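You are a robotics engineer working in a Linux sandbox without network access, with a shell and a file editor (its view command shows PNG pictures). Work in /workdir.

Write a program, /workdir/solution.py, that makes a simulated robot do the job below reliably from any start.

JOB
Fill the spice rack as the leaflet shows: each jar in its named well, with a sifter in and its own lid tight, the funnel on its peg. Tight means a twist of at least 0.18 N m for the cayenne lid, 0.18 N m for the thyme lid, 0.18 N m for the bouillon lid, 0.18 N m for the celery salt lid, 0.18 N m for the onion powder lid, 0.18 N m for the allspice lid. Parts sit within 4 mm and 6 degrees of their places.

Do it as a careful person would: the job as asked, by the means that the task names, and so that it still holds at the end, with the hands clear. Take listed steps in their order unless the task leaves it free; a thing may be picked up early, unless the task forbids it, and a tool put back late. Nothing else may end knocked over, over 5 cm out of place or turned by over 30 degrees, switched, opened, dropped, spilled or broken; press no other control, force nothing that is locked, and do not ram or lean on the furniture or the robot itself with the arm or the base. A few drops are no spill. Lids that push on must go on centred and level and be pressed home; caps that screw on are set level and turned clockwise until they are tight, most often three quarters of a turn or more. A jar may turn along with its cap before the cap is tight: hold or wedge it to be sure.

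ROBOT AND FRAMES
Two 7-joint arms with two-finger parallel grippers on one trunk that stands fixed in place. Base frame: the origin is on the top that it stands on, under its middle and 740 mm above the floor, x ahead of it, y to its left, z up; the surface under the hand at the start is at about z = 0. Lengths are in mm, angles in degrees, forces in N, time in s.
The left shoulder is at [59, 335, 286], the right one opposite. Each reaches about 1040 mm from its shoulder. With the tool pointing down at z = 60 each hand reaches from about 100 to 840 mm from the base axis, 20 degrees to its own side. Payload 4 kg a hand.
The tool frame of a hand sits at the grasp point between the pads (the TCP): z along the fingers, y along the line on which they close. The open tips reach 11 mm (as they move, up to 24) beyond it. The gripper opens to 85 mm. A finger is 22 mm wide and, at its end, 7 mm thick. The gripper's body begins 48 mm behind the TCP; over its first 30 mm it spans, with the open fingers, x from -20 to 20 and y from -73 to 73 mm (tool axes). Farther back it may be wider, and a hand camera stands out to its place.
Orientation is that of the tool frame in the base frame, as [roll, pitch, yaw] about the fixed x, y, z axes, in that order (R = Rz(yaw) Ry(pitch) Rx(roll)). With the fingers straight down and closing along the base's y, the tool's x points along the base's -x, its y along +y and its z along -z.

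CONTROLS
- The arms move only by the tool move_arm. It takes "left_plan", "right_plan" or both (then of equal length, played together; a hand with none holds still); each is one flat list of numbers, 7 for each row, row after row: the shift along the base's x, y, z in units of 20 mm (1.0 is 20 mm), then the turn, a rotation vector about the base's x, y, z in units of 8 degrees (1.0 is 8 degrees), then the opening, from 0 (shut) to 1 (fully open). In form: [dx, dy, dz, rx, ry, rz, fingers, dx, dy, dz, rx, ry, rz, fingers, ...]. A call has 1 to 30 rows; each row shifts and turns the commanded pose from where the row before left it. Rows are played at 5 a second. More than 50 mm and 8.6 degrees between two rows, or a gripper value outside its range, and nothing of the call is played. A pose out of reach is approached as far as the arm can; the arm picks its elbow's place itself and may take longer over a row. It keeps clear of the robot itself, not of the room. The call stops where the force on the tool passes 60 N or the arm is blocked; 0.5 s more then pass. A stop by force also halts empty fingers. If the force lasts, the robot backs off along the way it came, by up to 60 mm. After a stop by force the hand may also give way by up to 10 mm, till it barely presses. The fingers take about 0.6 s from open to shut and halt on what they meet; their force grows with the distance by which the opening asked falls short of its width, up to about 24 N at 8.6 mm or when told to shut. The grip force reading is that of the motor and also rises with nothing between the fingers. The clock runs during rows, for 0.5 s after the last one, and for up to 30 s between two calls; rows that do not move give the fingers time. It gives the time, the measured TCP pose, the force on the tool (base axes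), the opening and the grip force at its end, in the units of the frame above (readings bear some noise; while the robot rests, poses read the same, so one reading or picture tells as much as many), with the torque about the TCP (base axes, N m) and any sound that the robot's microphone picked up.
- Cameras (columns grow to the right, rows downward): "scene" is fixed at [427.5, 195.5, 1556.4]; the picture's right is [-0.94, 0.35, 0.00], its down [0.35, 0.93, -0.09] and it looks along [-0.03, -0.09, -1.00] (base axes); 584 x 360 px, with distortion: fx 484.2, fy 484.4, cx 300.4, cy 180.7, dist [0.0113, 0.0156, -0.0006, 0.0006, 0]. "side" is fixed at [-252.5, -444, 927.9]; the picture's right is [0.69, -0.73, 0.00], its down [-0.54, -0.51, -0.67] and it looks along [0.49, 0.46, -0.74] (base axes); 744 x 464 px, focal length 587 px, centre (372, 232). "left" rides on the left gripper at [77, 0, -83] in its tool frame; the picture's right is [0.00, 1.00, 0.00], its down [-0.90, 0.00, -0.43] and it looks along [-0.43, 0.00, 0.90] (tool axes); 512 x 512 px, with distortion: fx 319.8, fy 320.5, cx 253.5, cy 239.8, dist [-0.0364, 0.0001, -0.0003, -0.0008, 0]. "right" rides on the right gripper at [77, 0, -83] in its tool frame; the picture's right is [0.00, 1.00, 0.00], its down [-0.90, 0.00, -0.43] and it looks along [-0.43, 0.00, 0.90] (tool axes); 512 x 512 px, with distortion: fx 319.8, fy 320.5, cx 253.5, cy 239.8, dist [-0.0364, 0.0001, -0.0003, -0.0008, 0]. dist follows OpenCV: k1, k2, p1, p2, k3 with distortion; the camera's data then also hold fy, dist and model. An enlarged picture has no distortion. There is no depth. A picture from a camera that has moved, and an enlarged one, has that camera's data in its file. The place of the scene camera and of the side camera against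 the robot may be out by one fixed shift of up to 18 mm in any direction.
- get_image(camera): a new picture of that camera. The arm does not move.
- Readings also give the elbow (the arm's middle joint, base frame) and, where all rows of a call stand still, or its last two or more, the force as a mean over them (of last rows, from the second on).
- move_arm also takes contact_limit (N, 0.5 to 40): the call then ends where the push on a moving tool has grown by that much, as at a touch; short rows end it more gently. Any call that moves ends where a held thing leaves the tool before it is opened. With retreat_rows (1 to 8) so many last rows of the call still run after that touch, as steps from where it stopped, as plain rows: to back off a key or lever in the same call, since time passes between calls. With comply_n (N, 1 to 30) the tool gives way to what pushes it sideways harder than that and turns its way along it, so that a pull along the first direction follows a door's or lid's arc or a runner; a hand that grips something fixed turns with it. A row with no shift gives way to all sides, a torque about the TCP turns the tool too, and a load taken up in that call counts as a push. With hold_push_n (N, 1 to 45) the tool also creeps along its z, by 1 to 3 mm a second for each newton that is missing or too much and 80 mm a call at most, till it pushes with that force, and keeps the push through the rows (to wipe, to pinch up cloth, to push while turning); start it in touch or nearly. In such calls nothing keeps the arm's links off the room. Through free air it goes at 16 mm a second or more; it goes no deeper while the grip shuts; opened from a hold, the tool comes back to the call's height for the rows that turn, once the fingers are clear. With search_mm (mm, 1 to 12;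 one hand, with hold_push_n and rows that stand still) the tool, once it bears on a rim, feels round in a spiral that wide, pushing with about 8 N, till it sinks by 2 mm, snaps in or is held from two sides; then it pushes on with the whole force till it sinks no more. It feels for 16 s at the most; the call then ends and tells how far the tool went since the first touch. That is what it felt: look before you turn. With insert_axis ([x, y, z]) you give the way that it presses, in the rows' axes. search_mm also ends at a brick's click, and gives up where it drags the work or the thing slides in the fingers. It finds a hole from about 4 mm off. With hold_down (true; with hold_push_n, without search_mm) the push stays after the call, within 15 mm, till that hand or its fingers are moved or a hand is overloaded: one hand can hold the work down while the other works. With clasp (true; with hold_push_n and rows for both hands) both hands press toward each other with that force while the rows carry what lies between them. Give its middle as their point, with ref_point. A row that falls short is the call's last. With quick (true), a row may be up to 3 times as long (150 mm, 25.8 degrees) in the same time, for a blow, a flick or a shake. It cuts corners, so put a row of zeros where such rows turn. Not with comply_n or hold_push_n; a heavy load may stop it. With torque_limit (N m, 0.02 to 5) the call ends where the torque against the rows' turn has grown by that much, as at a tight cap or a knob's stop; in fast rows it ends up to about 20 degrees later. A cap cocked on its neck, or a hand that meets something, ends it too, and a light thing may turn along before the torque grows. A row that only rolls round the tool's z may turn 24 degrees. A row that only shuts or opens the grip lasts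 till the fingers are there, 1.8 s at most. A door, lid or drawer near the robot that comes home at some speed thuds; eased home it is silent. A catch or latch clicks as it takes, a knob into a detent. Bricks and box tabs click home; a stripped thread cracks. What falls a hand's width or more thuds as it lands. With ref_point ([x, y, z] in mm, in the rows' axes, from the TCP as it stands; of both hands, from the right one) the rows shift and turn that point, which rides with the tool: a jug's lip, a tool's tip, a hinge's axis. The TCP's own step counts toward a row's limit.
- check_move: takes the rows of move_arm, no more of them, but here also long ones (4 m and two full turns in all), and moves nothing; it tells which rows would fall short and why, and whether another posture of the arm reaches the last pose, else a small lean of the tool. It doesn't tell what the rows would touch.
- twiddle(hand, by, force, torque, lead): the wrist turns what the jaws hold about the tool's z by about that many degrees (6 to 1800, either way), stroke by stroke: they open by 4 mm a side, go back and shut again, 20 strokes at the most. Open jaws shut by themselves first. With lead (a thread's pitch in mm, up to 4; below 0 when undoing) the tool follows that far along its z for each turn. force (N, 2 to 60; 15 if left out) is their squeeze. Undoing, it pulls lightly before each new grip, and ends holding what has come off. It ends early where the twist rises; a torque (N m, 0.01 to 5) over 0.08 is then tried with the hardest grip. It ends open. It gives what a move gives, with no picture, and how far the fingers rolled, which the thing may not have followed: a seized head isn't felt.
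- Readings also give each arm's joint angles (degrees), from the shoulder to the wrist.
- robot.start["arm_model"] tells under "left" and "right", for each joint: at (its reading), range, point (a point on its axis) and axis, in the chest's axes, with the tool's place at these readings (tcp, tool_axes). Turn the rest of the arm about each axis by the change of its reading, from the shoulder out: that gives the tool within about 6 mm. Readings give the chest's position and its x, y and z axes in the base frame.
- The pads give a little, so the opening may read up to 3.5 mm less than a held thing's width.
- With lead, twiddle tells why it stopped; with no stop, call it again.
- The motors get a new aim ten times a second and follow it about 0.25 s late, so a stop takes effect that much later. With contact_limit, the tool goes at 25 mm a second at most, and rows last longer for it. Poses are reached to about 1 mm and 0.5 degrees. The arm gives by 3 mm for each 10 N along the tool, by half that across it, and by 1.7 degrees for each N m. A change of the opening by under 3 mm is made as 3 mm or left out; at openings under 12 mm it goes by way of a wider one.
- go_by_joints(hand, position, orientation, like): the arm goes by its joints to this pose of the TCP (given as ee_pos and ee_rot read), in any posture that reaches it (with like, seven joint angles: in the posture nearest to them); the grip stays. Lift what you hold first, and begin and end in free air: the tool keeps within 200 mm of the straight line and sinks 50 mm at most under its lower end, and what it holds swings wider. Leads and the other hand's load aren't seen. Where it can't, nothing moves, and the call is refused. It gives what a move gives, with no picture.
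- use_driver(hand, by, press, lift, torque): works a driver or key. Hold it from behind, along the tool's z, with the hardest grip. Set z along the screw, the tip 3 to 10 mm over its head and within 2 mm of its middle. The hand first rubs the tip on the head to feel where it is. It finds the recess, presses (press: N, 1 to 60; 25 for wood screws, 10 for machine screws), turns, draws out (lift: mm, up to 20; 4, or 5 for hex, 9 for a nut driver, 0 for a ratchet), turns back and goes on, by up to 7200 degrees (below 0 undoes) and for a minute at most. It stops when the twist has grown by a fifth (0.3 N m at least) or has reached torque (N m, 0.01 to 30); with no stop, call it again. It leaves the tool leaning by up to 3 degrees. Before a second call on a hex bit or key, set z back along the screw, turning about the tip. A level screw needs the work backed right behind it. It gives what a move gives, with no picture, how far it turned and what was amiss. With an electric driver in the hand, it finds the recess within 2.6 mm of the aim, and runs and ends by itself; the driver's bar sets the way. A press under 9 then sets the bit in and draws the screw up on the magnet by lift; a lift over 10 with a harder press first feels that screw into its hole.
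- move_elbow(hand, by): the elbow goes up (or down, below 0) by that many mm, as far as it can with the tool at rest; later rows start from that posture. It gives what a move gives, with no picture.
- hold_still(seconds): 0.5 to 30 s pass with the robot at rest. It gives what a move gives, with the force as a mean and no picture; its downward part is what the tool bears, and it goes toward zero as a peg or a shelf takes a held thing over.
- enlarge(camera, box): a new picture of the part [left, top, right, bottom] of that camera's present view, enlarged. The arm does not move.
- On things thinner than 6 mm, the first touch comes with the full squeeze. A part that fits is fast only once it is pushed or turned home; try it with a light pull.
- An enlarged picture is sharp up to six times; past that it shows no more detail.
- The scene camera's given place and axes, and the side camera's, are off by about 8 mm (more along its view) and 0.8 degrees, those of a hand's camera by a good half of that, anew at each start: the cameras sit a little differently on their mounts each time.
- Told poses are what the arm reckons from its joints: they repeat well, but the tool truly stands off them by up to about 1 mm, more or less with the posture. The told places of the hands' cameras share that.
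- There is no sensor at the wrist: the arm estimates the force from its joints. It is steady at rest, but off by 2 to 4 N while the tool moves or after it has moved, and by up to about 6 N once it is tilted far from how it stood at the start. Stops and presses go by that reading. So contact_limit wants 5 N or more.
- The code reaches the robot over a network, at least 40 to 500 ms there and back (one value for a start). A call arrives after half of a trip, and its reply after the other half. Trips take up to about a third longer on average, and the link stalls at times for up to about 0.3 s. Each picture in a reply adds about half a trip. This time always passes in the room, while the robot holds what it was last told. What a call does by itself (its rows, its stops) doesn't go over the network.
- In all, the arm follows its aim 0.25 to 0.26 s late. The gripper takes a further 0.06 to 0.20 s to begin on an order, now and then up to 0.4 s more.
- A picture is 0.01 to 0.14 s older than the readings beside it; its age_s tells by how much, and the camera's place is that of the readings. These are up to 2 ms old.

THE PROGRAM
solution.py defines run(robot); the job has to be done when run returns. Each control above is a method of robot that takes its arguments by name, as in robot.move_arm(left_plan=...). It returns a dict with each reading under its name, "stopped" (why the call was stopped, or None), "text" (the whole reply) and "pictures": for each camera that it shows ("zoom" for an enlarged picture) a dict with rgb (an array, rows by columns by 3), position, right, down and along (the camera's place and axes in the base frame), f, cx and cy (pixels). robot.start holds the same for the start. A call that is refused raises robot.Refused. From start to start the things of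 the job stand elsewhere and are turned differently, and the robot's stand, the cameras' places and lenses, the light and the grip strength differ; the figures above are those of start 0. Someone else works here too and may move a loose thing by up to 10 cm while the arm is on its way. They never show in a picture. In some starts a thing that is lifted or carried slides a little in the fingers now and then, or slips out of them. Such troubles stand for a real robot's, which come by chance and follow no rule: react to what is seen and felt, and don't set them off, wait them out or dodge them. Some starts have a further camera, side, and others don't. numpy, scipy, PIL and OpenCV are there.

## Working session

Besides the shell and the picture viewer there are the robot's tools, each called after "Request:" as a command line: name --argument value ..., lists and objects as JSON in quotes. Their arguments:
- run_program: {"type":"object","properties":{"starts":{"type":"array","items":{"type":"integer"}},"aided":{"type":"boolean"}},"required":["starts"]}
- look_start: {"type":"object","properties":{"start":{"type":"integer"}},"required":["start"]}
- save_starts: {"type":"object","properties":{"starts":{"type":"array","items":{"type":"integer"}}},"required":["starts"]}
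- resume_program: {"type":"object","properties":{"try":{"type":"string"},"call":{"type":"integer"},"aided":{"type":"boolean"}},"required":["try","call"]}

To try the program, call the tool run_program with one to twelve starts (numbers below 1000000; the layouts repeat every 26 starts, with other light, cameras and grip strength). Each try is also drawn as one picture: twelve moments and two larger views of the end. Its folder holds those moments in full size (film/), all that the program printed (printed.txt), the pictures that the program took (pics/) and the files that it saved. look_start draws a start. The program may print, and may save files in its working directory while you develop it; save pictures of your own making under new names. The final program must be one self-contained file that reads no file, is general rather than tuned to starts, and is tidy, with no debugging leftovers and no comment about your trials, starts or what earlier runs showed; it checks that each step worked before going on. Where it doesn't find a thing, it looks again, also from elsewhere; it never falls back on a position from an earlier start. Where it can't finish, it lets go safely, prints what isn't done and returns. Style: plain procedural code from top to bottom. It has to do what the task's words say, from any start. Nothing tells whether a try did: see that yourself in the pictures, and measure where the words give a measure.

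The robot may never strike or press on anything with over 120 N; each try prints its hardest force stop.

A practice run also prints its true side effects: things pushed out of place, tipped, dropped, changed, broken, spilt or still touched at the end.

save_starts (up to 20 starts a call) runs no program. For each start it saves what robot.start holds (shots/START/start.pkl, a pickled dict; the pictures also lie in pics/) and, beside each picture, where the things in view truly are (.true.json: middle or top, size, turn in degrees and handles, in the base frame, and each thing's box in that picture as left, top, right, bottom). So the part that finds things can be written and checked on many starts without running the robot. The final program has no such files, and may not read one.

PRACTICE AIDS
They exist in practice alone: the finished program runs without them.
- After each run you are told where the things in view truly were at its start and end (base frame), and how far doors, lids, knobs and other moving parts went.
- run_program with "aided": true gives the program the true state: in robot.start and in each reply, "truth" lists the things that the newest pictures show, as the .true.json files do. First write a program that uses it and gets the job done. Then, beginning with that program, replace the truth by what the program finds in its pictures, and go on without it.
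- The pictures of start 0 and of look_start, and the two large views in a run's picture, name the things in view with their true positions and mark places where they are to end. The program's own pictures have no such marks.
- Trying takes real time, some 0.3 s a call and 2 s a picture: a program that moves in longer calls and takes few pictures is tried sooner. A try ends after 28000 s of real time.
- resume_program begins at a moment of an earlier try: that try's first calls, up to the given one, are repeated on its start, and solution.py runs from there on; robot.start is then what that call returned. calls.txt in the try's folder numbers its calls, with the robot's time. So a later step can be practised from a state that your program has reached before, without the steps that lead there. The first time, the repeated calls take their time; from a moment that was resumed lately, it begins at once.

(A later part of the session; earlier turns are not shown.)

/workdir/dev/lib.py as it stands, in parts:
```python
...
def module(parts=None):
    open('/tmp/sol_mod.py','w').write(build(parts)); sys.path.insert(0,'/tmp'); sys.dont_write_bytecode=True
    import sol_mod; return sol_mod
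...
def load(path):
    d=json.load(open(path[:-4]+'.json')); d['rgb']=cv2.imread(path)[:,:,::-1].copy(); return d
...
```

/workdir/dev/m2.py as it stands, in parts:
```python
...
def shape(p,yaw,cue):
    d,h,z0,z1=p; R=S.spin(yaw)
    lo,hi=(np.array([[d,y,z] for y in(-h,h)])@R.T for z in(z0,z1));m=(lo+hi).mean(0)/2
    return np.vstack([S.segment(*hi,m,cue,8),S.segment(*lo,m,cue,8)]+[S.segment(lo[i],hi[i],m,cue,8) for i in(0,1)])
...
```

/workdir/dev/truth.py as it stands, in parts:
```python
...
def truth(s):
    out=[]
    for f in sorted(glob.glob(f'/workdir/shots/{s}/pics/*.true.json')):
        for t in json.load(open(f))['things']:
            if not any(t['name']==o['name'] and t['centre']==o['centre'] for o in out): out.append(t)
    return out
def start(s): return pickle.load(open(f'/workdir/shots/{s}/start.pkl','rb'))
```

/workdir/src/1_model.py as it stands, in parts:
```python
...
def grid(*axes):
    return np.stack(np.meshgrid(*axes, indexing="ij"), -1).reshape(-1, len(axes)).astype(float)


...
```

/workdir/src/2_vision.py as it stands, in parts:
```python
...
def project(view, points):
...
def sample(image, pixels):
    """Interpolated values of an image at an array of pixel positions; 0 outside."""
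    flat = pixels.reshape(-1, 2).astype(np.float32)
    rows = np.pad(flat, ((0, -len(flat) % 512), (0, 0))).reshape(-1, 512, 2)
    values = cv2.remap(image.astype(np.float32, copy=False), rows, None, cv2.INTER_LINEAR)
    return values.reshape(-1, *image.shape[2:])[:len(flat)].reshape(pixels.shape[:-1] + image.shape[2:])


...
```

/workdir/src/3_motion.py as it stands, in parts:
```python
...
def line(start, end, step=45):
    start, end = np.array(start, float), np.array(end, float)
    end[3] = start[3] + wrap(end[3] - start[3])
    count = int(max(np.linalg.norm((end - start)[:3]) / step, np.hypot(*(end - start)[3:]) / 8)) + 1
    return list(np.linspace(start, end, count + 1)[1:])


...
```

```bash
cd /workdir; for s in 10 11; do echo == $s; grep -v "^ *[0-9.]* pic\|^ *[0-9.]*     \|elbow" runs/023_start$s/log.txt | cut -c1-230; done
```

```text
== 10
  106.5 bearings [411.5  51.6 277.6] [532.3  70.  272. ] 19 {'left': array([ 6.8,  1.3,  0.2,  0. ,  0.4, -0.4]), 'right': array([-4.4, -2.8, -1.1, -0.3,  0.2, -0.4])}
  106.5 take sifter 90 right [ 415.2 -357.7   29.     0.   -30. ]
  145.3 locate sifter None [ 403.5 -356.9   16.1] [-0.2  0.8 16.1] 1.00
  148.6 locate sifter None [ 403.3 -357.    16.1] [-0.2 -0.1 -0. ] 1.00
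  153.6 width 36.5 (array([ 4.6,  0. , 32. ]), np.float64(-29.79999999999998))
  167.1 put [ 369.1 -432.3   85.    59.7   59.7] [-96.9  67.5 -51.9 118.8  -7.4  39.6 122.5]
  186.3 SHOWN sifter None [ 428.1 -331.5   18.1] [-90.   59.7] ([439.0, -307.0, 8.0], 0, -22.0)
  186.3 take sifter 180 right [ 431.4 -325.8   32.1   59.7  -30. ]
  195.0 tilted sifter [ 428.1 -331.5   18.1] [-90.   59.7] ([439.0, -307.0, 8.0], 0)
  195.9 take lid 90 left [105.4 -20.9  29.6 315.  -30. ]
  209.8 locate lid cayenne [ 98.4 -12.4   0. ] [0.8 0.8 0. ] 1.00
  213.1 locate lid cayenne [ 98.2 -12.3   0. ] [-0.2  0.1  0. ] 0.89
  218.5 width 44.4 (array([ 4.7, -0. , 31.2]), np.float64(-29.900150844946854))
  230.8 put [257.5  24.4  87.  209.9  60.1] [-16.2  83.9 -72.  101.4  21.7  60.6  96. ]
  251.0 SHOWN lid cayenne [157.6 -32.8  21.9] [-90.  209.8] ([158.0, -33.0, 23.0], 90, 120.0)
  251.0 take lid 180 right [157.6 -32.8  36.9 389.8   0. ]
  262.4 tilted lid [157.6 -32.8  21.9] [-90.  209.8] ([158.0, -33.0, 23.0], 90)
  266.4 tilted lid [158. -33.  23.] [-90.  209.8] ([158.0, -33.0, 23.0], 90)
  271.2 width 44.4 (array([-10.3,   0. ,  15.2]), np.float64(90.19992802147564))
  280.0 put [157.  -63.2 148.7  59.9   0.2] [ 42.5  13.7 -31.9 128.1  11.   40.5 -22.2]
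  293.1 SHOWN lid cayenne [157.3 -62.8  21.9] [90.  59.9] ([156.0, -62.0, 23.0], 90, 150.0)
  293.1 take lid 90 right [157.3 -62.8  36.9  59.9   0. ]
  297.5 tilted lid [157.3 -62.8  21.9] [90.  59.9] ([156.0, -62.0, 23.0], 90)
  300.7 tilted lid [156. -62.  23.] [90.  59.9] ([156.0, -62.0, 23.0], 90)
  305.9 width 44.4 (array([-10.2,  -0. ,  15.3]), np.float64(90.2))
  313.2 put [156.5 -63.1 148.6  59.8   0.4] [ 61.4  11.3  -9.8 128.8   3.2  39.7 -13.7]
  326.3 SHOWN lid cayenne [157.3 -62.3  21.9] [90.  59.8] ([160.0, -64.0, 23.0], 90, 150.0)
  326.3 take lid 0 right [161.1 -55.8  34.9  59.8 -30. ]
  330.9 tilted lid [157.3 -62.3  21.9] [90.  59.8] ([160.0, -64.0, 23.0], 90)
  334.1 tilted lid [160. -64.  23.] [90.  59.8] ([160.0, -64.0, 23.0], 90)
  339.6 width 44.9 (array([-9. , -0. , 20.1]), np.float64(59.99988663758299))
  352.1 put [ 300.8 -277.1   74.9  119.8   60.1] [-54.2  65.2 -43.2 111.1  -0.3  61.6 134.2]
  370.2 SHOWN lid cayenne [ 248.2 -182.7   10.5] [  0.  119.9] ([249.0, -183.0, 11.0], 0, -115.0)
  370.2 take jar 90 left [267.9 142.1  69.2 297.  -30. ]
  382.6 locate jar thyme [262.7 154.4  25.5] [-0.2  2.4 -1.5] 0.93
  386.7 locate jar thyme [262.6 154.4  25.9] [-0.1 -0.   0.4] 0.91
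  392.0 width 43.9 (array([25.5, -0. , 65. ]), np.float64(-30.10003786344402))
  394.6 STOP move_arm [array([309.3, 144.1, 219.7, -65.3, -24.5])] stopped in row 6 (left hand): the held thing left the tool; the commanded pose is now the measured one
  394.6 sound heard: thud
  394.6 NO TRAVEL left [247.6 235.3  52.5 270.   59.9] at [309.3 144.1 219.7 -65.3 -24.5] [ 48.4  23.    4.9 100.1   7.1  79.9  19.2]
  394.6 slipped jar [309.3 144.1 219.7 -65.3 -24.5] 0.0
  444.5 put [170.2 632.3 380.4  69.9  -0.2] [ 3.4 -1.2 74.  93.4  0.8 87.1  0.7]
  444.5 SHOWN jar thyme [306.1 151.1 190.8] [ -5.6 -65.3] ([118.0, 85.0, 22.0], 90, 78.0)
  444.5 take jar 0 left [305.7 151.9 214.9 -65.3   0. ]
  457.8 lose jar thyme [307.7 147.5]
  498.7 take jar drop left [361.4 435.5  72.1  63.    0. ]
  514.4 locate jar cayenne [361.6 436.7  61.2] [ 0.2  1.1 -1.8] 0.98
  517.7 locate jar cayenne [361.4 436.5  61.1] [-0.2 -0.2 -0.1] 1.00
  522.8 width 43.9 (array([ 0.3,  0. , 72.5]), np.float64(0.0))
  548.5 SHOWN jar cayenne [160.  -75.9 180.9] [-24.9 -76. ] ([265.0, -53.0, 22.0], 90, 119.0)
  548.5 take funnel drop right [264.3 -89.4  60.5  45.    0. ]
  563.2 locate funnel None [265.1 -87.7   0. ] [0.8 1.7 0. ] 0.00
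  564.1 lose funnel None [264.3 -89.4]
== 11
  103.2 bearings [ 413.3 -142.3  274.8] [ 533.7 -170.3  274. ] 19 {'left': array([ 1.9, -5.1,  2.7, -0.8,  0.1, -0.2]), 'right': array([-1.1,  0.6, -4.8,  0.2, -0.4, -0.4])}
  103.2 take sifter 90 right [  86.1 -466.3   29.   285.   -30. ]
  141.9 locate sifter None [  84.  -455.5   10.9] [ 0.9 -0.4 10.9] 1.00
  145.1 locate sifter None [  83.3 -454.5   10.7] [-0.7  1.  -0.2] 1.00
  150.2 width 36.9 (array([ 5.2,  0. , 31.2]), np.float64(-30.000151150484133))
  167.7 put [ 231.6 -227.8   84.   120.1   60.3] [-61.2  71.6 -56.5 126.6  13.5  48.8 115.5]
  188.2 SHOWN sifter None [ 173.6 -125.3   18.1] [-90.  120.1] ([176.0, -125.0, 18.0], 90, 30.0)
  188.2 take sifter 180 left [ 174.3 -126.6   34.2  300.1    0. ]
  203.4 tilted sifter [ 173.6 -125.3   18.1] [-90.  120.1] ([176.0, -125.0, 18.0], 90)
  206.7 tilted sifter [ 176. -125.   18.] [-90.  120.1] ([176.0, -125.0, 18.0], 90)
  211.7 width 36.5 (array([-9.3,  0. , 16.3]), np.float64(90.2996275527033))
  219.7 put [ 173.5 -127.5  145.2  -60.2    0.3] [ 75.   31.5  -1.6  95.8   1.3  52.5 -16.9]
  236.9 SHOWN sifter None [ 172.6 -126.8   18.1] [ 90.  -60.2] ([172.0, -126.0, 18.0], 90, 30.0)
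  236.9 take sifter 90 left [ 173.3 -128.1   34.2  -60.2    0. ]
  241.4 tilted sifter [ 172.6 -126.8   18.1] [ 90.  -60.2] ([172.0, -126.0, 18.0], 90)
  244.6 tilted sifter [ 172. -126.   18.] [ 90.  -60.2] ([172.0, -126.0, 18.0], 90)
  249.8 width 36.5 (array([-9.2, -0. , 16.4]), np.float64(90.30000000000007))
  257.7 put [ 174.1 -127.1  144.8  -60.4    0.4] [84.3 31.5 12.6 96.3 -8.1 52.7 -8.2]
  275.7 SHOWN sifter None [ 173.1 -126.    18.1] [ 90.  -60.4] ([162.0, -106.0, 8.0], 0, 39.0)
  275.7 take sifter 0 left [ 177.8 -134.2   32.1  -60.4  -30. ]
  280.2 tilted sifter [ 173.1 -126.    18.1] [ 90.  -60.4] ([162.0, -106.0, 8.0], 0)
  281.0 take lid 90 right [ 270.1 -410.8   29.6    0.   -30. ]
  294.7 locate lid cayenne [ 259.7 -411.4    0. ] [ 0.6 -0.6  0. ] 1.00
  298.0 locate lid cayenne [ 259.7 -411.5    0. ] [-0.  -0.1  0. ] 1.00
  303.0 width 44.8 (array([ 5.3,  0. , 31. ]), np.float64(-29.70003755698957))
  314.9 put [ 266.3 -646.4   89.2   60.1   60. ] [-102.3   67.4  -37.5   82.    -6.9   82.1  134.3]
  329.8 SHOWN lid cayenne [ 323.  -545.9   21.9] [-90.   60.3] ([321.0, -545.0, 23.0], 90, -30.0)
  329.8 take lid 180 right [ 326.8 -539.3   34.9   60.3  -30. ]
  336.5 tilted lid [ 323.  -545.9   21.9] [-90.   60.3] ([321.0, -545.0, 23.0], 90)
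  339.7 tilted lid [ 321. -545.   23.] [-90.   60.3] ([321.0, -545.0, 23.0], 90)
  344.8 width 44.8 (array([ 8.5, -0. , 10.7]), np.float64(-119.89999999999995))
  361.4 put [ 268.2 -640.7   76.1   59.9   59.7] [-106.5   72.   -46.8   83.3    1.3   79.2  127.7]
  376.5 SHOWN lid cayenne [ 323.6 -546.6   10.5] [180.   59.9] None
  376.5 take lid 90 right [ 328.9 -551.9   26.1  314.9  -30. ]
  381.1 tilted lid [ 323.6 -546.6   10.5] [180.   59.9] None
  384.3 tilted lid [ 323.6 -546.6   10.5] [180.   59.9] None
  389.7 width 44.5 (array([-3.8,  0. ,  7.8]), np.float64(150.29966198467267))
  402.5 put [ 267.2 -642.4   85.8   60.    59.9] [-108.3   73.4  -51.4   82.7    4.4   80.6  123.8]
  418.1 SHOWN lid cayenne [ 322.5 -545.9   21.9] [90.  60.1] ([324.0, -547.0, 23.0], 90, -30.0)
  418.1 take lid 0 right [ 326.2 -539.4   34.9   60.1  -30. ]
  425.1 tilted lid [ 322.5 -545.9   21.9] [90.  60.1] ([324.0, -547.0, 23.0], 90)
  428.3 tilted lid [ 324. -547.   23.] [90.  60.1] ([324.0, -547.0, 23.0], 90)
  433.3 width 44.5 (array([-9.4, -0. , 20.9]), np.float64(59.99887181129713))
  445.6 put [ 268.3 -640.6   75.1   60.1   60.2] [-106.4   72.6  -46.8   82.8    1.3   79.7  127.6]
  461.0 SHOWN lid cayenne [ 323.2 -546.2   10.5] [ 0.  60.1] ([323.0, -545.0, 11.0], 0, -62.0)
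  461.0 take jar 90 left [195.1 100.3  69.2 324.  -30. ]
  468.2 locate jar thyme [184.5 107.8  52.1] [-1.6  1.1 -1.9] 0.94
  471.6 locate jar thyme [184.5 107.5  52.7] [ 0.  -0.4  0.7] 0.93
  476.9 width 44.5 (array([25.3, -0. , 65. ]), np.float64(-30.300038013907653))
  495.7 put [ 235.2 -109.2   88.4  240.2   59.5] [ -1.3  67.7 -53.5 119.8 -54.1  14.1 146.2]
  513.4 SHOWN jar thyme [ 172.9 -216.6   22. ] [-90.  239.8] ([173.0, -216.0, 22.0], 90, 150.0)
  513.4 take jar 0 right [ 181.3 -202.3   35.1  419.8  -30. ]
  529.2 tilted jar [ 172.9 -216.6   22. ] [-90.  239.8] ([173.0, -216.0, 22.0], 90)
  532.4 tilted jar [ 173. -216.   22.] [-90.  239.8] ([173.0, -216.0, 22.0], 90)
  537.6 width 44.1 (array([-43.3,   0. ,  40.7]), np.float64(59.897341527326255))
  550.4 put [256.3 -10.3 113.6 119.9  60. ] [-17.9  58.9 -47.3 126.1 -42.1  29.  143.7]
  568.0 SHOWN jar thyme [201.9  85.3  41. ] [  0.  119.9] ([202.0, 85.0, 41.0], 0, -150.0)
  568.0 take jar drop right [118.2 -27.5  72.1   0.    0. ]
  570.4 locate jar cayenne [117.9 -28.    5.5] [-0.3 -0.5  5.5] 1.01
  573.7 locate jar cayenne [118.  -27.9   5.5] [0.  0.1 0.1] 0.98
  578.8 width 44.5 (array([ 0.2, -0. , 72.4]), np.float64(-0.1000006092366941))
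  583.1 sound heard: thud
  602.4 SHOWN jar cayenne [ 486.5 -368.5  181.3] [-25.   -4.6] ([510.0, -494.0, 22.0], 90, -104.0)
  602.4 take funnel drop right [ 349.4 -340.3   60.5   45.     0. ]
  608.4 locate funnel None [ 349.5 -340.7    0. ] [ 0.1 -0.4  0. ] 0.75
  611.6 locate funnel None [ 349.3 -340.7    0. ] [-0.2  0.   0. ] 0.62
  616.9 width 13.1 (array([-0.4, -0. , 61.1]), np.float64(0.0))
  620.6 sound heard: thud
  636.2 SHOWN funnel None [145.9 -21.9 177.4] [-24.7  74.6] ([154.0, 13.0, 16.0], 113, 16.0)
```

```bash
cd /workdir; for s in 16 27; do echo == $s; grep -v "^ *[0-9.]* pic\|^ *[0-9.]*     \|elbow\|locate" runs/023_start$s/log.txt | cut -c1-200; done
```

```text
== 16
  110.1 bearings [396.2  80.9 255.3] [528.5 -33.6 271. ] 19 {'left': array([-1.5,  1.3, -5.8,  0. , -0. , -0.4]), 'right': array([ 2.9,  4.1, -4.2, -0.4, -0.4, -0.7])}
  110.1 take sifter 90 right [217.4 -46.2  29.   60.  -30. ]
  159.3 width 36.7 (array([ 4.4,  0. , 31.4]), np.float64(-30.00003778752037))
  172.5 put [ 243.6 -176.1   85.2  119.9   60. ] [-51.   69.2 -54.  127.9   4.6  40.2 118.8]
  189.8 SHOWN sifter None [185.7 -74.1  18.1] [-90.  119.9] ([187.0, -73.0, 18.0], 90, 30.0)
  189.8 take sifter 180 left [186.4 -75.4  34.2 299.9   0. ]
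  204.2 tilted sifter [185.7 -74.1  18.1] [-90.  119.9] ([187.0, -73.0, 18.0], 90)
  207.5 tilted sifter [187. -73.  18.] [-90.  119.9] ([187.0, -73.0, 18.0], 90)
  212.6 width 36.3 (array([-8.6, -0. , 16.3]), np.float64(90.20004554704195))
  220.9 put [186.6 -75.9 144.6 -60.1   0.2] [ 70.6  26.6  -2.6 104.8   1.4  48.3 -13.7]
  238.0 SHOWN sifter None [186.  -75.3  18.1] [ 90.  -60.1] ([170.0, -43.0, 8.0], 0, -6.0)
  238.0 take sifter 90 left [186.8 -76.6  34.2 -60.1   0. ]
  242.6 tilted sifter [186.  -75.3  18.1] [ 90.  -60.1] ([170.0, -43.0, 8.0], 0)
  243.5 take lid 90 right [ 456.5 -141.3   29.6   75.   -30. ]
  265.4 width 44.4 (array([ 5.6, -0. , 30.9]), np.float64(-29.699999999999964))
  280.2 put [ 453.6 -266.4   87.3   89.8   59.9] [-47.4  58.4 -29.9 106.6 -35.1  53.8 143.9]
  298.4 SHOWN lid thyme [ 453.7 -151.3   21.9] [-90.   89.9] ([456.0, -152.0, 23.0], 90, 180.0)
  298.4 take lid 180 left [ 453.7 -140.7   32.5  269.9   45. ]
  307.4 tilted lid [ 453.7 -151.3   21.9] [-90.   89.9] ([456.0, -152.0, 23.0], 90)
  310.9 tilted lid [ 456. -152.   23.] [-90.   89.9] ([456.0, -152.0, 23.0], 90)
  316.7 width 44.4 (array([-8.3, -0. ,  7.2]), np.float64(135.40057678074106))
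  334.0 put [ 303.5 -104.2  101.4   -0.   -44.4] [ 55.2  62.7  27.7  62.1 -47.  101.8 -24.5]
  351.9 SHOWN lid thyme [ 215.9 -103.9   10.5] [180.   -0.1] None
  351.9 take lid 90 right [215.9 -96.4  26.1  89.9 -30. ]
  371.6 tilted lid [ 215.9 -103.9   10.5] [180.   -0.1] None
  375.6 tilted lid [ 215.9 -103.9   10.5] [180.   -0.1] None
  380.8 width 44.4 (array([-3.3,  0. ,  8.2]), np.float64(150.19996236570796))
  393.2 put [ 480.5 -291.2   84.4  119.9   60. ] [-41.5  74.4 -48.3  73.4   0.6  84.2 124.5]
  410.5 SHOWN lid thyme [ 425.2 -194.9   21.9] [ 90.  119.8] ([424.0, -196.0, 23.0], 90, -150.0)
  410.5 take lid 0 right [ 421.4 -188.4   34.9  119.8  -30. ]
  420.8 tilted lid [ 425.2 -194.9   21.9] [ 90.  119.8] ([424.0, -196.0, 23.0], 90)
  424.1 tilted lid [ 424. -196.   23.] [ 90.  119.8] ([424.0, -196.0, 23.0], 90)
  429.2 width 44.4 (array([-9.1, -0. , 20.4]), np.float64(60.00097706319656))
  443.1 put [ 453.  -259.7   76.1   89.8   59.8] [-32.7  55.   -8.7 107.5 -51.2  63.7 158.7]
  457.9 SHOWN lid thyme [ 453.5 -151.5   10.5] [ 0.  89.8] ([454.0, -152.0, 11.0], 0, 143.0)
  457.9 take jar 90 left [220.9 238.4  69.2 342.  -30. ]
  468.4 take jar drop left [419.8 454.4  72.1  54.    0. ]
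  481.9 width 44.0 (array([-1.3,  0. , 72.8]), np.float64(0.3000018276803983))
  484.6 sound heard: thud
  501.8 SHOWN jar cayenne [431.8 458.9 181.1] [-24.6  18.7] ([422.0, 570.0, 22.0], 90, 169.0)
  501.8 take funnel drop left [ 333.6 -161.7   60.5  300.     0. ]
  519.2 width 13.2 (array([-0.2,  0. , 60.6]), np.float64(-0.2000003046153343))
  521.6 sound heard: thud
  537.9 SHOWN funnel None [ 312.  -177.9  178.2] [-25.1 -63.6] ([320.0, -193.0, 16.0], 113, -103.0)
== 27
  109.8 bearings [381.7  98.7 271.2] [531.4  96.5 272. ] 19 {'left': array([-7.2, -1.9,  4.6, -0. ,  0.4, -0.3]), 'right': array([ 4.9,  0.1, -3.1, -0.5,  0.5, -0.3])}
  109.8 take sifter 90 left [108.5 471.6  29.   75.  -30. ]
  156.3 width 36.7 (array([ 4.7, -0. , 30.4]), np.float64(-30.00003778752037))
  169.6 put [304.  510.   83.5 -29.6  60.3] [-127.8   74.   -58.7  130.     6.    25.5  107.4]
  188.9 SHOWN sifter None [406.  451.5  18.1] [-90.  -29.7] ([439.0, 436.0, 8.0], 0, -143.0)
  188.9 take sifter 180 left [411.7 448.3  32.1 -29.7 -30. ]
  194.4 tilted sifter [406.  451.5  18.1] [-90.  -29.7] ([439.0, 436.0, 8.0], 0)
  195.5 take lid 90 right [ 550.2 -367.5   29.6  300.   -30. ]
  203.4 grasp failed lid [  24.3  -39.8   81.7 -361.6    2.7] 61.9
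  204.3 take jar 90 left [606.8 379.9  69.2 126.  -30. ]
  220.4 width 44.3 (array([25.6, -0. , 65.3]), np.float64(-30.300152056030925))
  237.6 put [494.3 497.8  85.7 -59.9  59.7] [-87.9  82.3 -69.4  93.7  16.   51.7  93.4]
  258.1 SHOWN jar thyme [555.6 392.1  22. ] [-90. -60.] ([555.0, 393.0, 22.0], 90, -150.0)
  258.1 take jar 0 left [547.3 406.5  35.1 120.  -30. ]
  261.3 tilted jar [555.6 392.1  22. ] [-90. -60.] ([555.0, 393.0, 22.0], 90)
  264.7 tilted jar [555. 393.  22.] [-90. -60.] ([555.0, 393.0, 22.0], 90)
  270.1 width 43.9 (array([-43.2,   0. ,  41.5]), np.float64(59.69924119272396))
  286.5 put [555.6 501.4 114.2 -89.9  59.5] [-61.7  87.9 -78.   50.7  22.8  96.2 102.4]
  305.7 SHOWN jar thyme [555.9 392.5  41. ] [  0.  -89.8] ([555.0, 393.0, 41.0], 0, 0.0)
  305.7 take jar drop left [196.2 293.8  69.2 324.  -30. ]
  320.4 width 43.9 (array([24.9, -0. , 65.8]), np.float64(-30.00003778751996))
  325.4 sound heard: thud
  347.5 SHOWN jar cayenne [ 353.4 -192.6  184.4] [-54.7 -61.2] ([134.0, -240.0, 22.0], 90, 14.0)
  347.5 take funnel drop left [237.7  56.   60.5 300.    0. ]
  361.1 width 13.3 (array([ 0.4, -0. , 60.8]), np.float64(-0.20000121846596575))
  363.8 sound heard: thud
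  381.1 SHOWN funnel None [233.6  18.8 177.6] [-25.1 -61.1] ([248.0, -12.0, 25.0], 0, 38.0)
```

View /workdir/runs/023_start10/film.png

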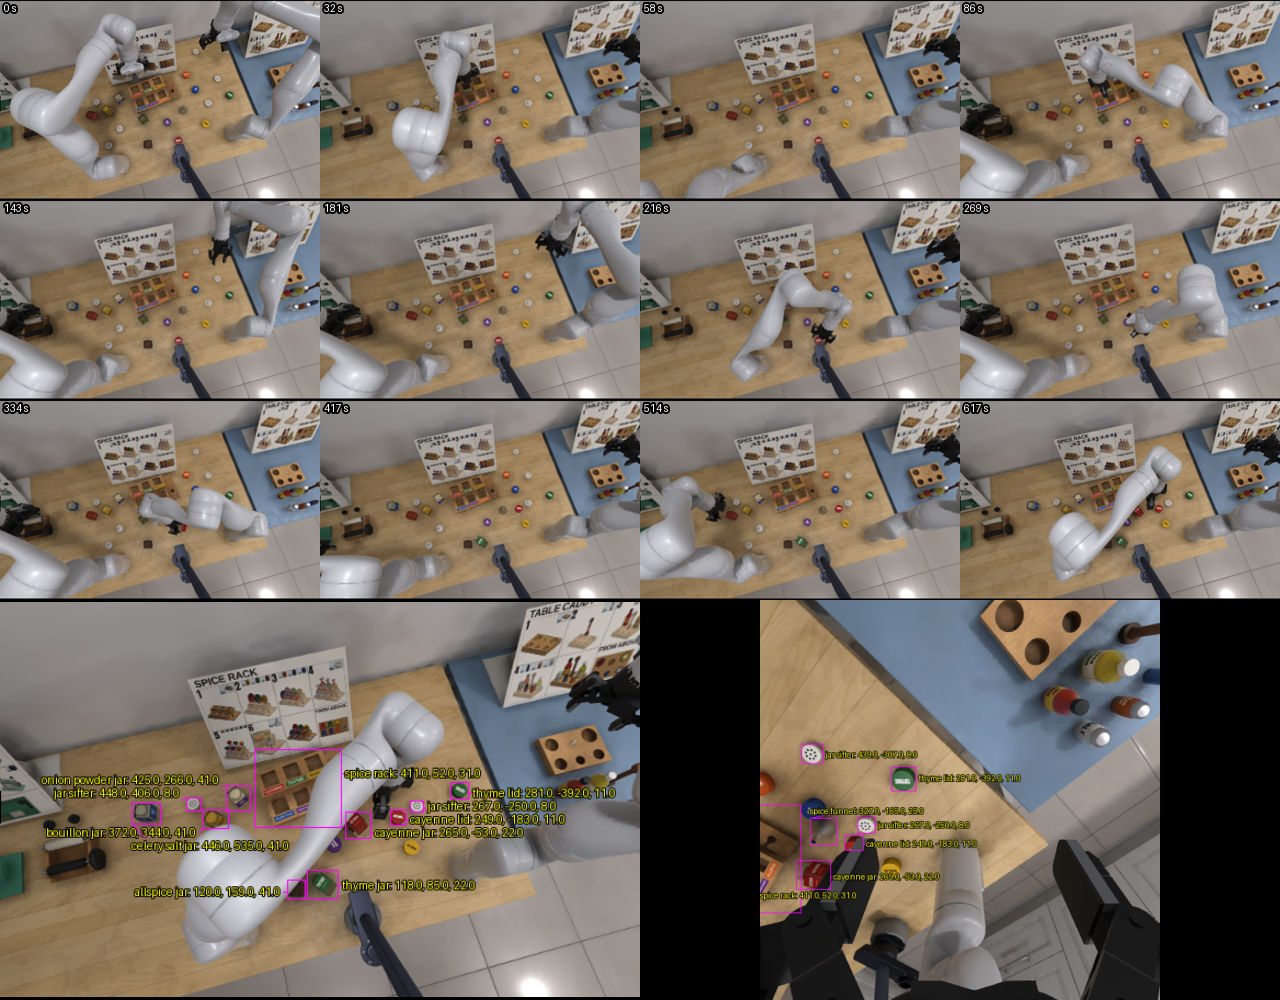

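```bash
cd /workdir; ls runs/023_start27 runs/023_start27/film; awk '{print substr($0,1,260)}' runs/023_start27/calls.txt | grep -n " 19[5-9]\.\| 20[0-5]\." | head -20; head -3 runs/023_start27/calls.txt | cut -c1-200; grep -n " 19[5-9]\.\| 20[0-5]\." runs/023_start27/log.txt
```

```text
runs/023_start27:
calls.txt
film
film.png
log.txt
pics
printed.txt
rec.pkl
solution.py

runs/023_start27/film:
00_0s.png
01_20s.png
02_40s.png
03_58s.png
04_78s.png
05_99s.png
06_154s.png
07_187s.png
08_229s.png
09_279s.png
10_333s.png
11_381s.png
82:82 195.5 s move_arm
83:83 198.6 s move_arm
84:84 201.4 s move_arm
85:85 201.5 s get_image
86:86 203.4 s move_arm
87:87 204.3 s move_arm
1 2.4 s move_arm
2 6.2 s go_by_joints
3 8.4 s move_arm
39:  109.8     jar allspice [249.5 197.    0. ]
46:  109.8     sifter None [498.5 198.3   0. ]
48:  109.8     sifter None [ 195.2 -225.1    0. ]
71:  195.5 take lid 90 right [ 550.2 -367.5   29.6  300.   -30. ]
72:  201.4 pic 29 right pick_up
73:  201.4 locate lid cayenne [ 545. -358.    0.] [ 0.3 -0.1  0. ] 1.00
74:  203.4 grasp failed lid [  24.3  -39.8   81.7 -361.6    2.7] 61.9
75:  204.3 take jar 90 left [606.8 379.9  69.2 126.  -30. ]
```

```bash
cd /workdir; ls runs/023_start10/film; python3 -c "
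import cv2,glob,numpy as np
fs=sorted(glob.glob('runs/023_start10/film/*.png'))
ims=[cv2.imread(f) for f in fs]; print(ims[0].shape)
h,w=ims[0].shape[:2]
cr=[cv2.resize(i[:int(h*.6),int(w*.6):],None,fx=1.3,fy=1.3) for i in ims]
cv2.imwrite('v/a.png',np.vstack([np.hstack(cr[i:i+4]) for i in (0,4,8)]))
"
```

```text
00_0s.png
01_32s.png
02_58s.png
03_86s.png
04_143s.png
05_181s.png
06_216s.png
07_269s.png
08_334s.png
09_417s.png
10_514s.png
11_617s.png
(400, 640, 3)
```

View /workdir/v/a.png

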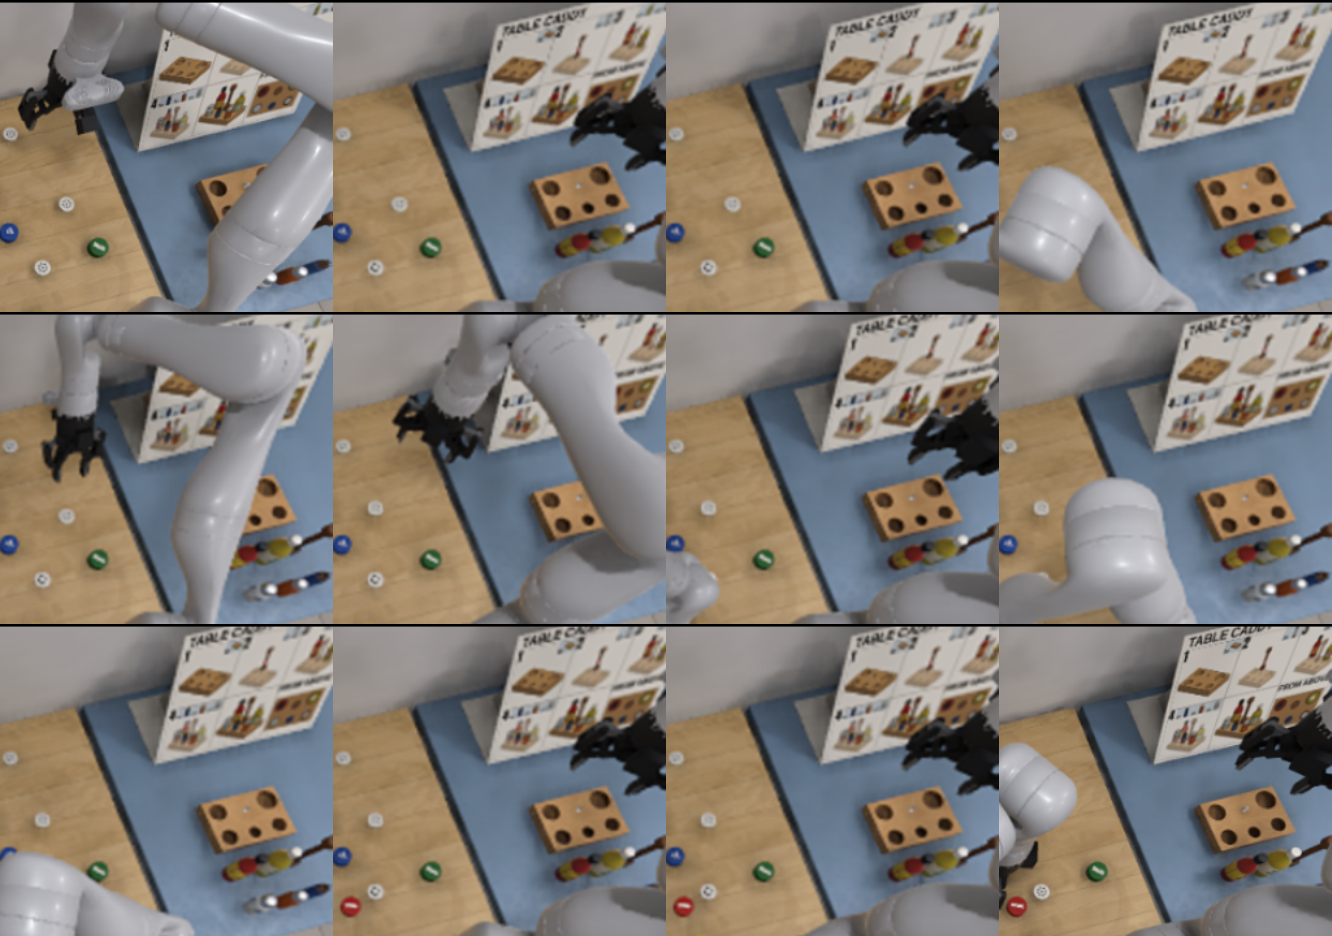

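```bash
cd /workdir; python3 - <<'E'
import json,glob,collections
c=collections.Counter()
for s in range(26):
    for f in glob.glob(f'shots/{s}/pics/*.true.json'):
        d=json.load(open(f))
        T=d if isinstance(d,list) else d.get('things',d)
        for t in T: c[t['name']]+=1
print(c)
print(open(glob.glob('shots/10/pics/*scene.true.json')[0]).read()[:600])
E
cat dev/lib.py dev/mock.py dev/mocktask.py dev/truth.py
```

```text
Counter({'jar sifter': 624, 'spice rack': 104, 'cayenne jar': 104, 'thyme jar': 104, 'bouillon jar': 104, 'celery salt jar': 104, 'onion powder jar': 104, 'allspice jar': 104, 'spice funnel': 104, 'cayenne lid': 104, 'thyme lid': 104})
{"time_s": 0.0, "things": [{"name": "spice rack", "centre": [411.0, 52.0, 31.0], "size": [280.0, 160.0, 62.0], "yaw": -82.0, "tilt": 0, "foot_top_z": [0.0, 62.0], "box": [232, 134, 329, 205]}, {"name": "cayenne jar", "centre": [363.0, 437.0, 41.0], "size": [44.0, 44.0, 82.0], "yaw": -119.0, "tilt": 0, "foot_top_z": [0.0, 82.0], "box": [156, 199, 180, 219]}, {"name": "jar sifter", "centre": [448.0, 406.0, 8.0], "size": [37.0, 37.0, 15.0], "yaw": 42.0, "tilt": 0, "foot_top_z": [0.0, 15.0], "box": [170, 178, 183, 190]}, {"name": "thyme jar", "centre": [264.0, 153.0, 41.0], "size": [44.0, 44.0, 82
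import sys,glob,json,pickle,types
def build(parts=None):
    return ''.join(open(f).read() for f in sorted(glob.glob('/workdir/src/[0-9]_*.py')) if parts is None or int(f.split('/')[-1][0]) in parts)
def module(parts=None):
    open('/tmp/sol_mod.py','w').write(build(parts)); sys.path.insert(0,'/tmp'); sys.dont_write_bytecode=True
    import sol_mod; return sol_mod
import numpy as np, cv2
CAM_R=np.array([[0,1,0],[-.9035,0,-.4286],[-.4286,0,.9035]]).T
def tool_of(pic):
    A=np.array([pic['right'],pic['down'],pic['along']]).T; R=A@CAM_R.T
    return np.array(pic['position'])-R@[77,0,-83],R
def load(path):
    d=json.load(open(path[:-4]+'.json')); d['rgb']=cv2.imread(path)[:,:,::-1].copy(); return d
def draw(S,view,items,scale=1):
    im=np.clip(view['rgb'],0,255).astype(np.uint8)[:,:,::-1].copy()
    im=cv2.resize(im,None,fx=scale,fy=scale,interpolation=cv2.INTER_CUBIC)
    for score,kind,spice,pose in items:
        pose=S.standing(pose) if len(pose)==3 else pose; c=S.camera_from(view,pose)
        sh={'jar':lambda:S.jar_outline(c),'lid':lambda:S.lid_outline(c,'red'),'sifter':lambda:S.sifter_outline(c),'funnel':S.funnel_outline,'rack':S.rack_outline}[kind]()
        uv=(S.project(view,S.posed(sh[:,0],pose))+.5)*scale-.5
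        for p in uv: cv2.circle(im,tuple(int(round(x*8)) for x in p),int(4*scale**.5),(255,255,0),-1,cv2.LINE_AA,3)
        cv2.putText(im,f'{kind[0]}{(spice or "")[:3]}{score:.2f}',tuple(int(x) for x in uv.min(0)),0,.4,(255,0,0),1)
    return im
"""kinematic stand-in for the robot, to shake out the planning code"""
import numpy as np, pickle, copy
from scipy.spatial.transform import Rotation as Rot
def wrap(a): return (a+180)%360-180
class Mock:
    class Refused(Exception): pass
    def __init__(s,n):
        s.start=pickle.load(open(f'/workdir/shots/{n}/start.pkl','rb')); s.r={k:v for k,v in s.start.items() if k!='pictures'}; s.calls=0; s.log=[]
    def _arm(s,h):
        p=np.array(s.r[h+'_ee_pos']);R=Rot.from_euler('xyz',s.r[h+'_ee_rot'],degrees=True).as_matrix()
        S=np.array([60,332 if h=='left' else -332,286.]);w=p-310*R[:,2]-S;d=np.linalg.norm(w)
        a=np.arctan2(w[2],np.hypot(*w[:2]))+np.arccos(np.clip((421**2+d*d-314**2)/(2*421*d),-1,1));th=np.arctan2(w[1],w[0])
        s.r[h+'_elbow']=(S+421*np.array([np.cos(a)*np.cos(th),np.cos(a)*np.sin(th),np.sin(a)])).tolist()
        rel=np.degrees(np.arctan2(R[1,1],R[0,1]))+90-np.degrees(th);sg=-1 if h=='left' else 1
        j=list(s.r[h+'_joint angles']);j[6]+=wrap(sg*rel-j[6]);j[2]=0;s.r[h+'_joint angles']=j
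        if abs(j[6])>178 or not 240<d<735: print('MOCK limit',h,round(j[6]),round(d),p.round())
    def move_arm(s,left_plan=None,right_plan=None,**k):
        s.calls+=1
        for h,pl in(('left',left_plan),('right',right_plan)):
            if pl is None: continue
            rows=np.array(pl).reshape(-1,7);assert 1<=len(rows)<=30
            for r in rows:
                assert np.linalg.norm(r[:3])<=2.5 and np.linalg.norm(r[3:6])*8<=(8.6 if np.hypot(*r[3:5])>1e-3 else 24) and 0<=r[6]<=1,r
                s.r[h+'_ee_pos']=(np.array(s.r[h+'_ee_pos'])+20*r[:3]).tolist()
                s.r[h+'_ee_rot']=(Rot.from_rotvec(8*r[3:6],degrees=True)*Rot.from_euler('xyz',s.r[h+'_ee_rot'],degrees=True)).as_euler('xyz',degrees=True).tolist()
                s.r[h+'_grip_width']=85*r[6];s._arm(h)
        s.r['t']=round(s.r['t']+len(rows)*.2+.7,1);return dict(s.r,pictures={})
    def __getattr__(s,n):
        def f(**k):
            s.calls+=1;return dict(s.r,pictures={k.get('camera'):s.start['pictures'].get(k.get('camera'))})
        return f
if __name__=='__main__':
    import runpy,sys,time;t=time.time();m=Mock(int(sys.argv[1]));runpy.run_path('/workdir/solution.py')['run'](m);print(m.calls,'calls',time.time()-t)
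from lib import *
from truth import *
from mock import Mock
import time,os
S=module();np.set_printoptions(precision=0,suppress=True,linewidth=200)
W=S.world;verbose=len(sys.argv)==2
def note(*a):
    if verbose: print(W['readings']['t'],*a)
    if a[0]=='take' and a[4][4]!=0: print('   leaned',*a[1:])
S.note=note
def bearings(n):
    st=start(n);T=truth(n);rk=[t for t in T if 'rack' in t['name']][0];rp=np.array((*rk['centre'][:2],rk['yaw']),float)
    f=f'/tmp/leaf{n}.npy'
    if not os.path.exists(f):
        vs=[S.make_view(st['pictures'][h],S.wood_colour([st['pictures'][h]]),np.zeros(6),tool_of(st['pictures'][h]),85) for h in S.HANDS]
        sc,l=S.find_leaflet(vs,rp)
        if sc<.25:
            away=rp[2]+(0 if (S.spin(rp[2])@[0,1,0])[:2]@rp[:2]>0 else 180);l=np.array([*S.placed((0,100,0),(*rp[:2],away))[:2],away])
        if os.path.exists(f'/tmp/w{n}.pkl'): l=pickle.load(open(f'/tmp/w{n}.pkl','rb'))['leaflet']
        np.save(f,l)
    S.first_views();W.update(rack=rp,leaflet=np.load(f))
    for t in T:
        if 'rack' in t['name']: continue
        kind=t['name'].split()[-1];sp=' '.join(t['name'].split()[:-1]) if kind in('jar','lid') else None
        W['things'].append(dict(kind=kind,spice=sp,hand=None,seat=None,failed=[],pose=S.standing((*t['centre'][:2],t['yaw']))))
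    if os.path.exists(f'/tmp/w{n}.pkl'): W['things']=pickle.load(open(f'/tmp/w{n}.pkl','rb'))['things']
    if n==20: W['things'].append(dict(kind='lid',spice='allspice',hand=None,seat=None,failed=[],pose=S.standing((-170,-101,0))))
    W['ground']=[t['pose'][:2] for t in W['things']]
    return True
S.snapshot=lambda h:None
S.take_note=lambda v:None
S.locate=lambda v,t:t['pose']
S.look_for=lambda *a:None
S.holds=lambda h,k:True
S.take_aim=lambda h,t,sp:S.seat_pose(t['kind'],sp)
def insert(h,t,seat,az,n): S.slide(h,S.holding_stance(t['grip'],seat,az));return True
S.insert=insert
def tighten(h,l):
    s=S.stance_of(h);S.set_fingers(h,60);S.slide(h,s-[0,0,5,60,0]);return True
S.tighten=tighten
S.measure=lambda v,k,sp,p,d,r:(p,1)
_t=S.travel
def travel(h,g):
    ok=_t(h,g)
    if not ok: print('   NO TRAVEL',h,np.array(g),'from',S.stance_of(h),S.held(h) and S.held(h)['kind'])
    return ok
S.travel=travel
_s=S.set_down
def set_down(h,t,tk):
    p=t['pose'][:2].copy();_s(h,t,tk);print('   relay',h,t['kind'],t['spice'],p,'->',t['pose'][:2],t['hand'])
S.set_down=set_down
_sf=S.set_fingers
def set_fingers(h,o):
    _sf(h,o)
S.set_fingers=set_fingers
_r=S.reading
def reading(h,n):
    if n=='grip_width' and S.held(h): return np.array(S.GRIPS[S.held(h)['kind']][2])
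    return _r(h,n)
S.reading=reading
for n in map(int,sys.argv[1:]):
    t=time.time();m=Mock(n);S.get_bearings=lambda:bearings(n);print('== layout',n);S.run(m);print('   t',m.r['t'],'calls',m.calls,'cpu',round(time.time()-t))
import json,glob,pickle,numpy as np
def truth(s):
    out=[]
    for f in sorted(glob.glob(f'/workdir/shots/{s}/pics/*.true.json')):
        for t in json.load(open(f))['things']:
            if not any(t['name']==o['name'] and t['centre']==o['centre'] for o in out): out.append(t)
    return out
def start(s): return pickle.load(open(f'/workdir/shots/{s}/start.pkl','rb'))
```

```bash
cd /workdir/dev; cat > nb.py <<'E'
from lib import *
from truth import *
S=module([1,2]); from sol_mod import *
ims=[]
for n in map(int,sys.argv[1:]):
    st=start(n);T=truth(n)
    out=None
    gx=np.arange(800,-300,-4.);gy=np.arange(1000,-1000,-4.)
    P=grid(gx,gy,[0]).reshape(len(gx),len(gy),3)
    acc=np.zeros(P.shape,np.uint8)
    for cam in ('side','scene'):
        p=st['pictures'].get(cam)
        if p is None: continue
        v={'place':np.array(p['position']),'axes':np.array([p['right'],p['down'],p['along']]).T,'focal':np.array([p['f'],p.get('fy',p['f'])]),'centre':np.array([p['cx'],p['cy']]),'dist':p.get('dist',np.zeros(5))}
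        px=project(v,P);im=sample(p['rgb'],px);ok=sample(np.ones(p['rgb'].shape[:2]),px)>.9
        acc[ok]=im[ok][:,::-1]
    for y in range(-800,801,200): cv2.line(acc,((1000-y)//4,0),((1000-y)//4,6),(0,0,255),2)
    for t in T: cv2.circle(acc,(int((1000-t['centre'][1])/4),int((800-t['centre'][0])/4)),6,(255,0,255),1)
    cv2.putText(acc,str(n),(3,20),0,.7,(0,255,255),2);ims.append(acc)
while len(ims)%3: ims.append(0*ims[0])
cv2.imwrite('/workdir/v/a.png',np.vstack([np.hstack(ims[i:i+3]) for i in range(0,len(ims),3)]))
E
python3 nb.py 0 1 2 3 4 5 6 7 8 9 10 11 12 13 14; cp ../v/a.png ../v/b.png;  python3 nb.py 15 16 17 18 19 20 21 22 23 24 25
```

```text
(no output)
```

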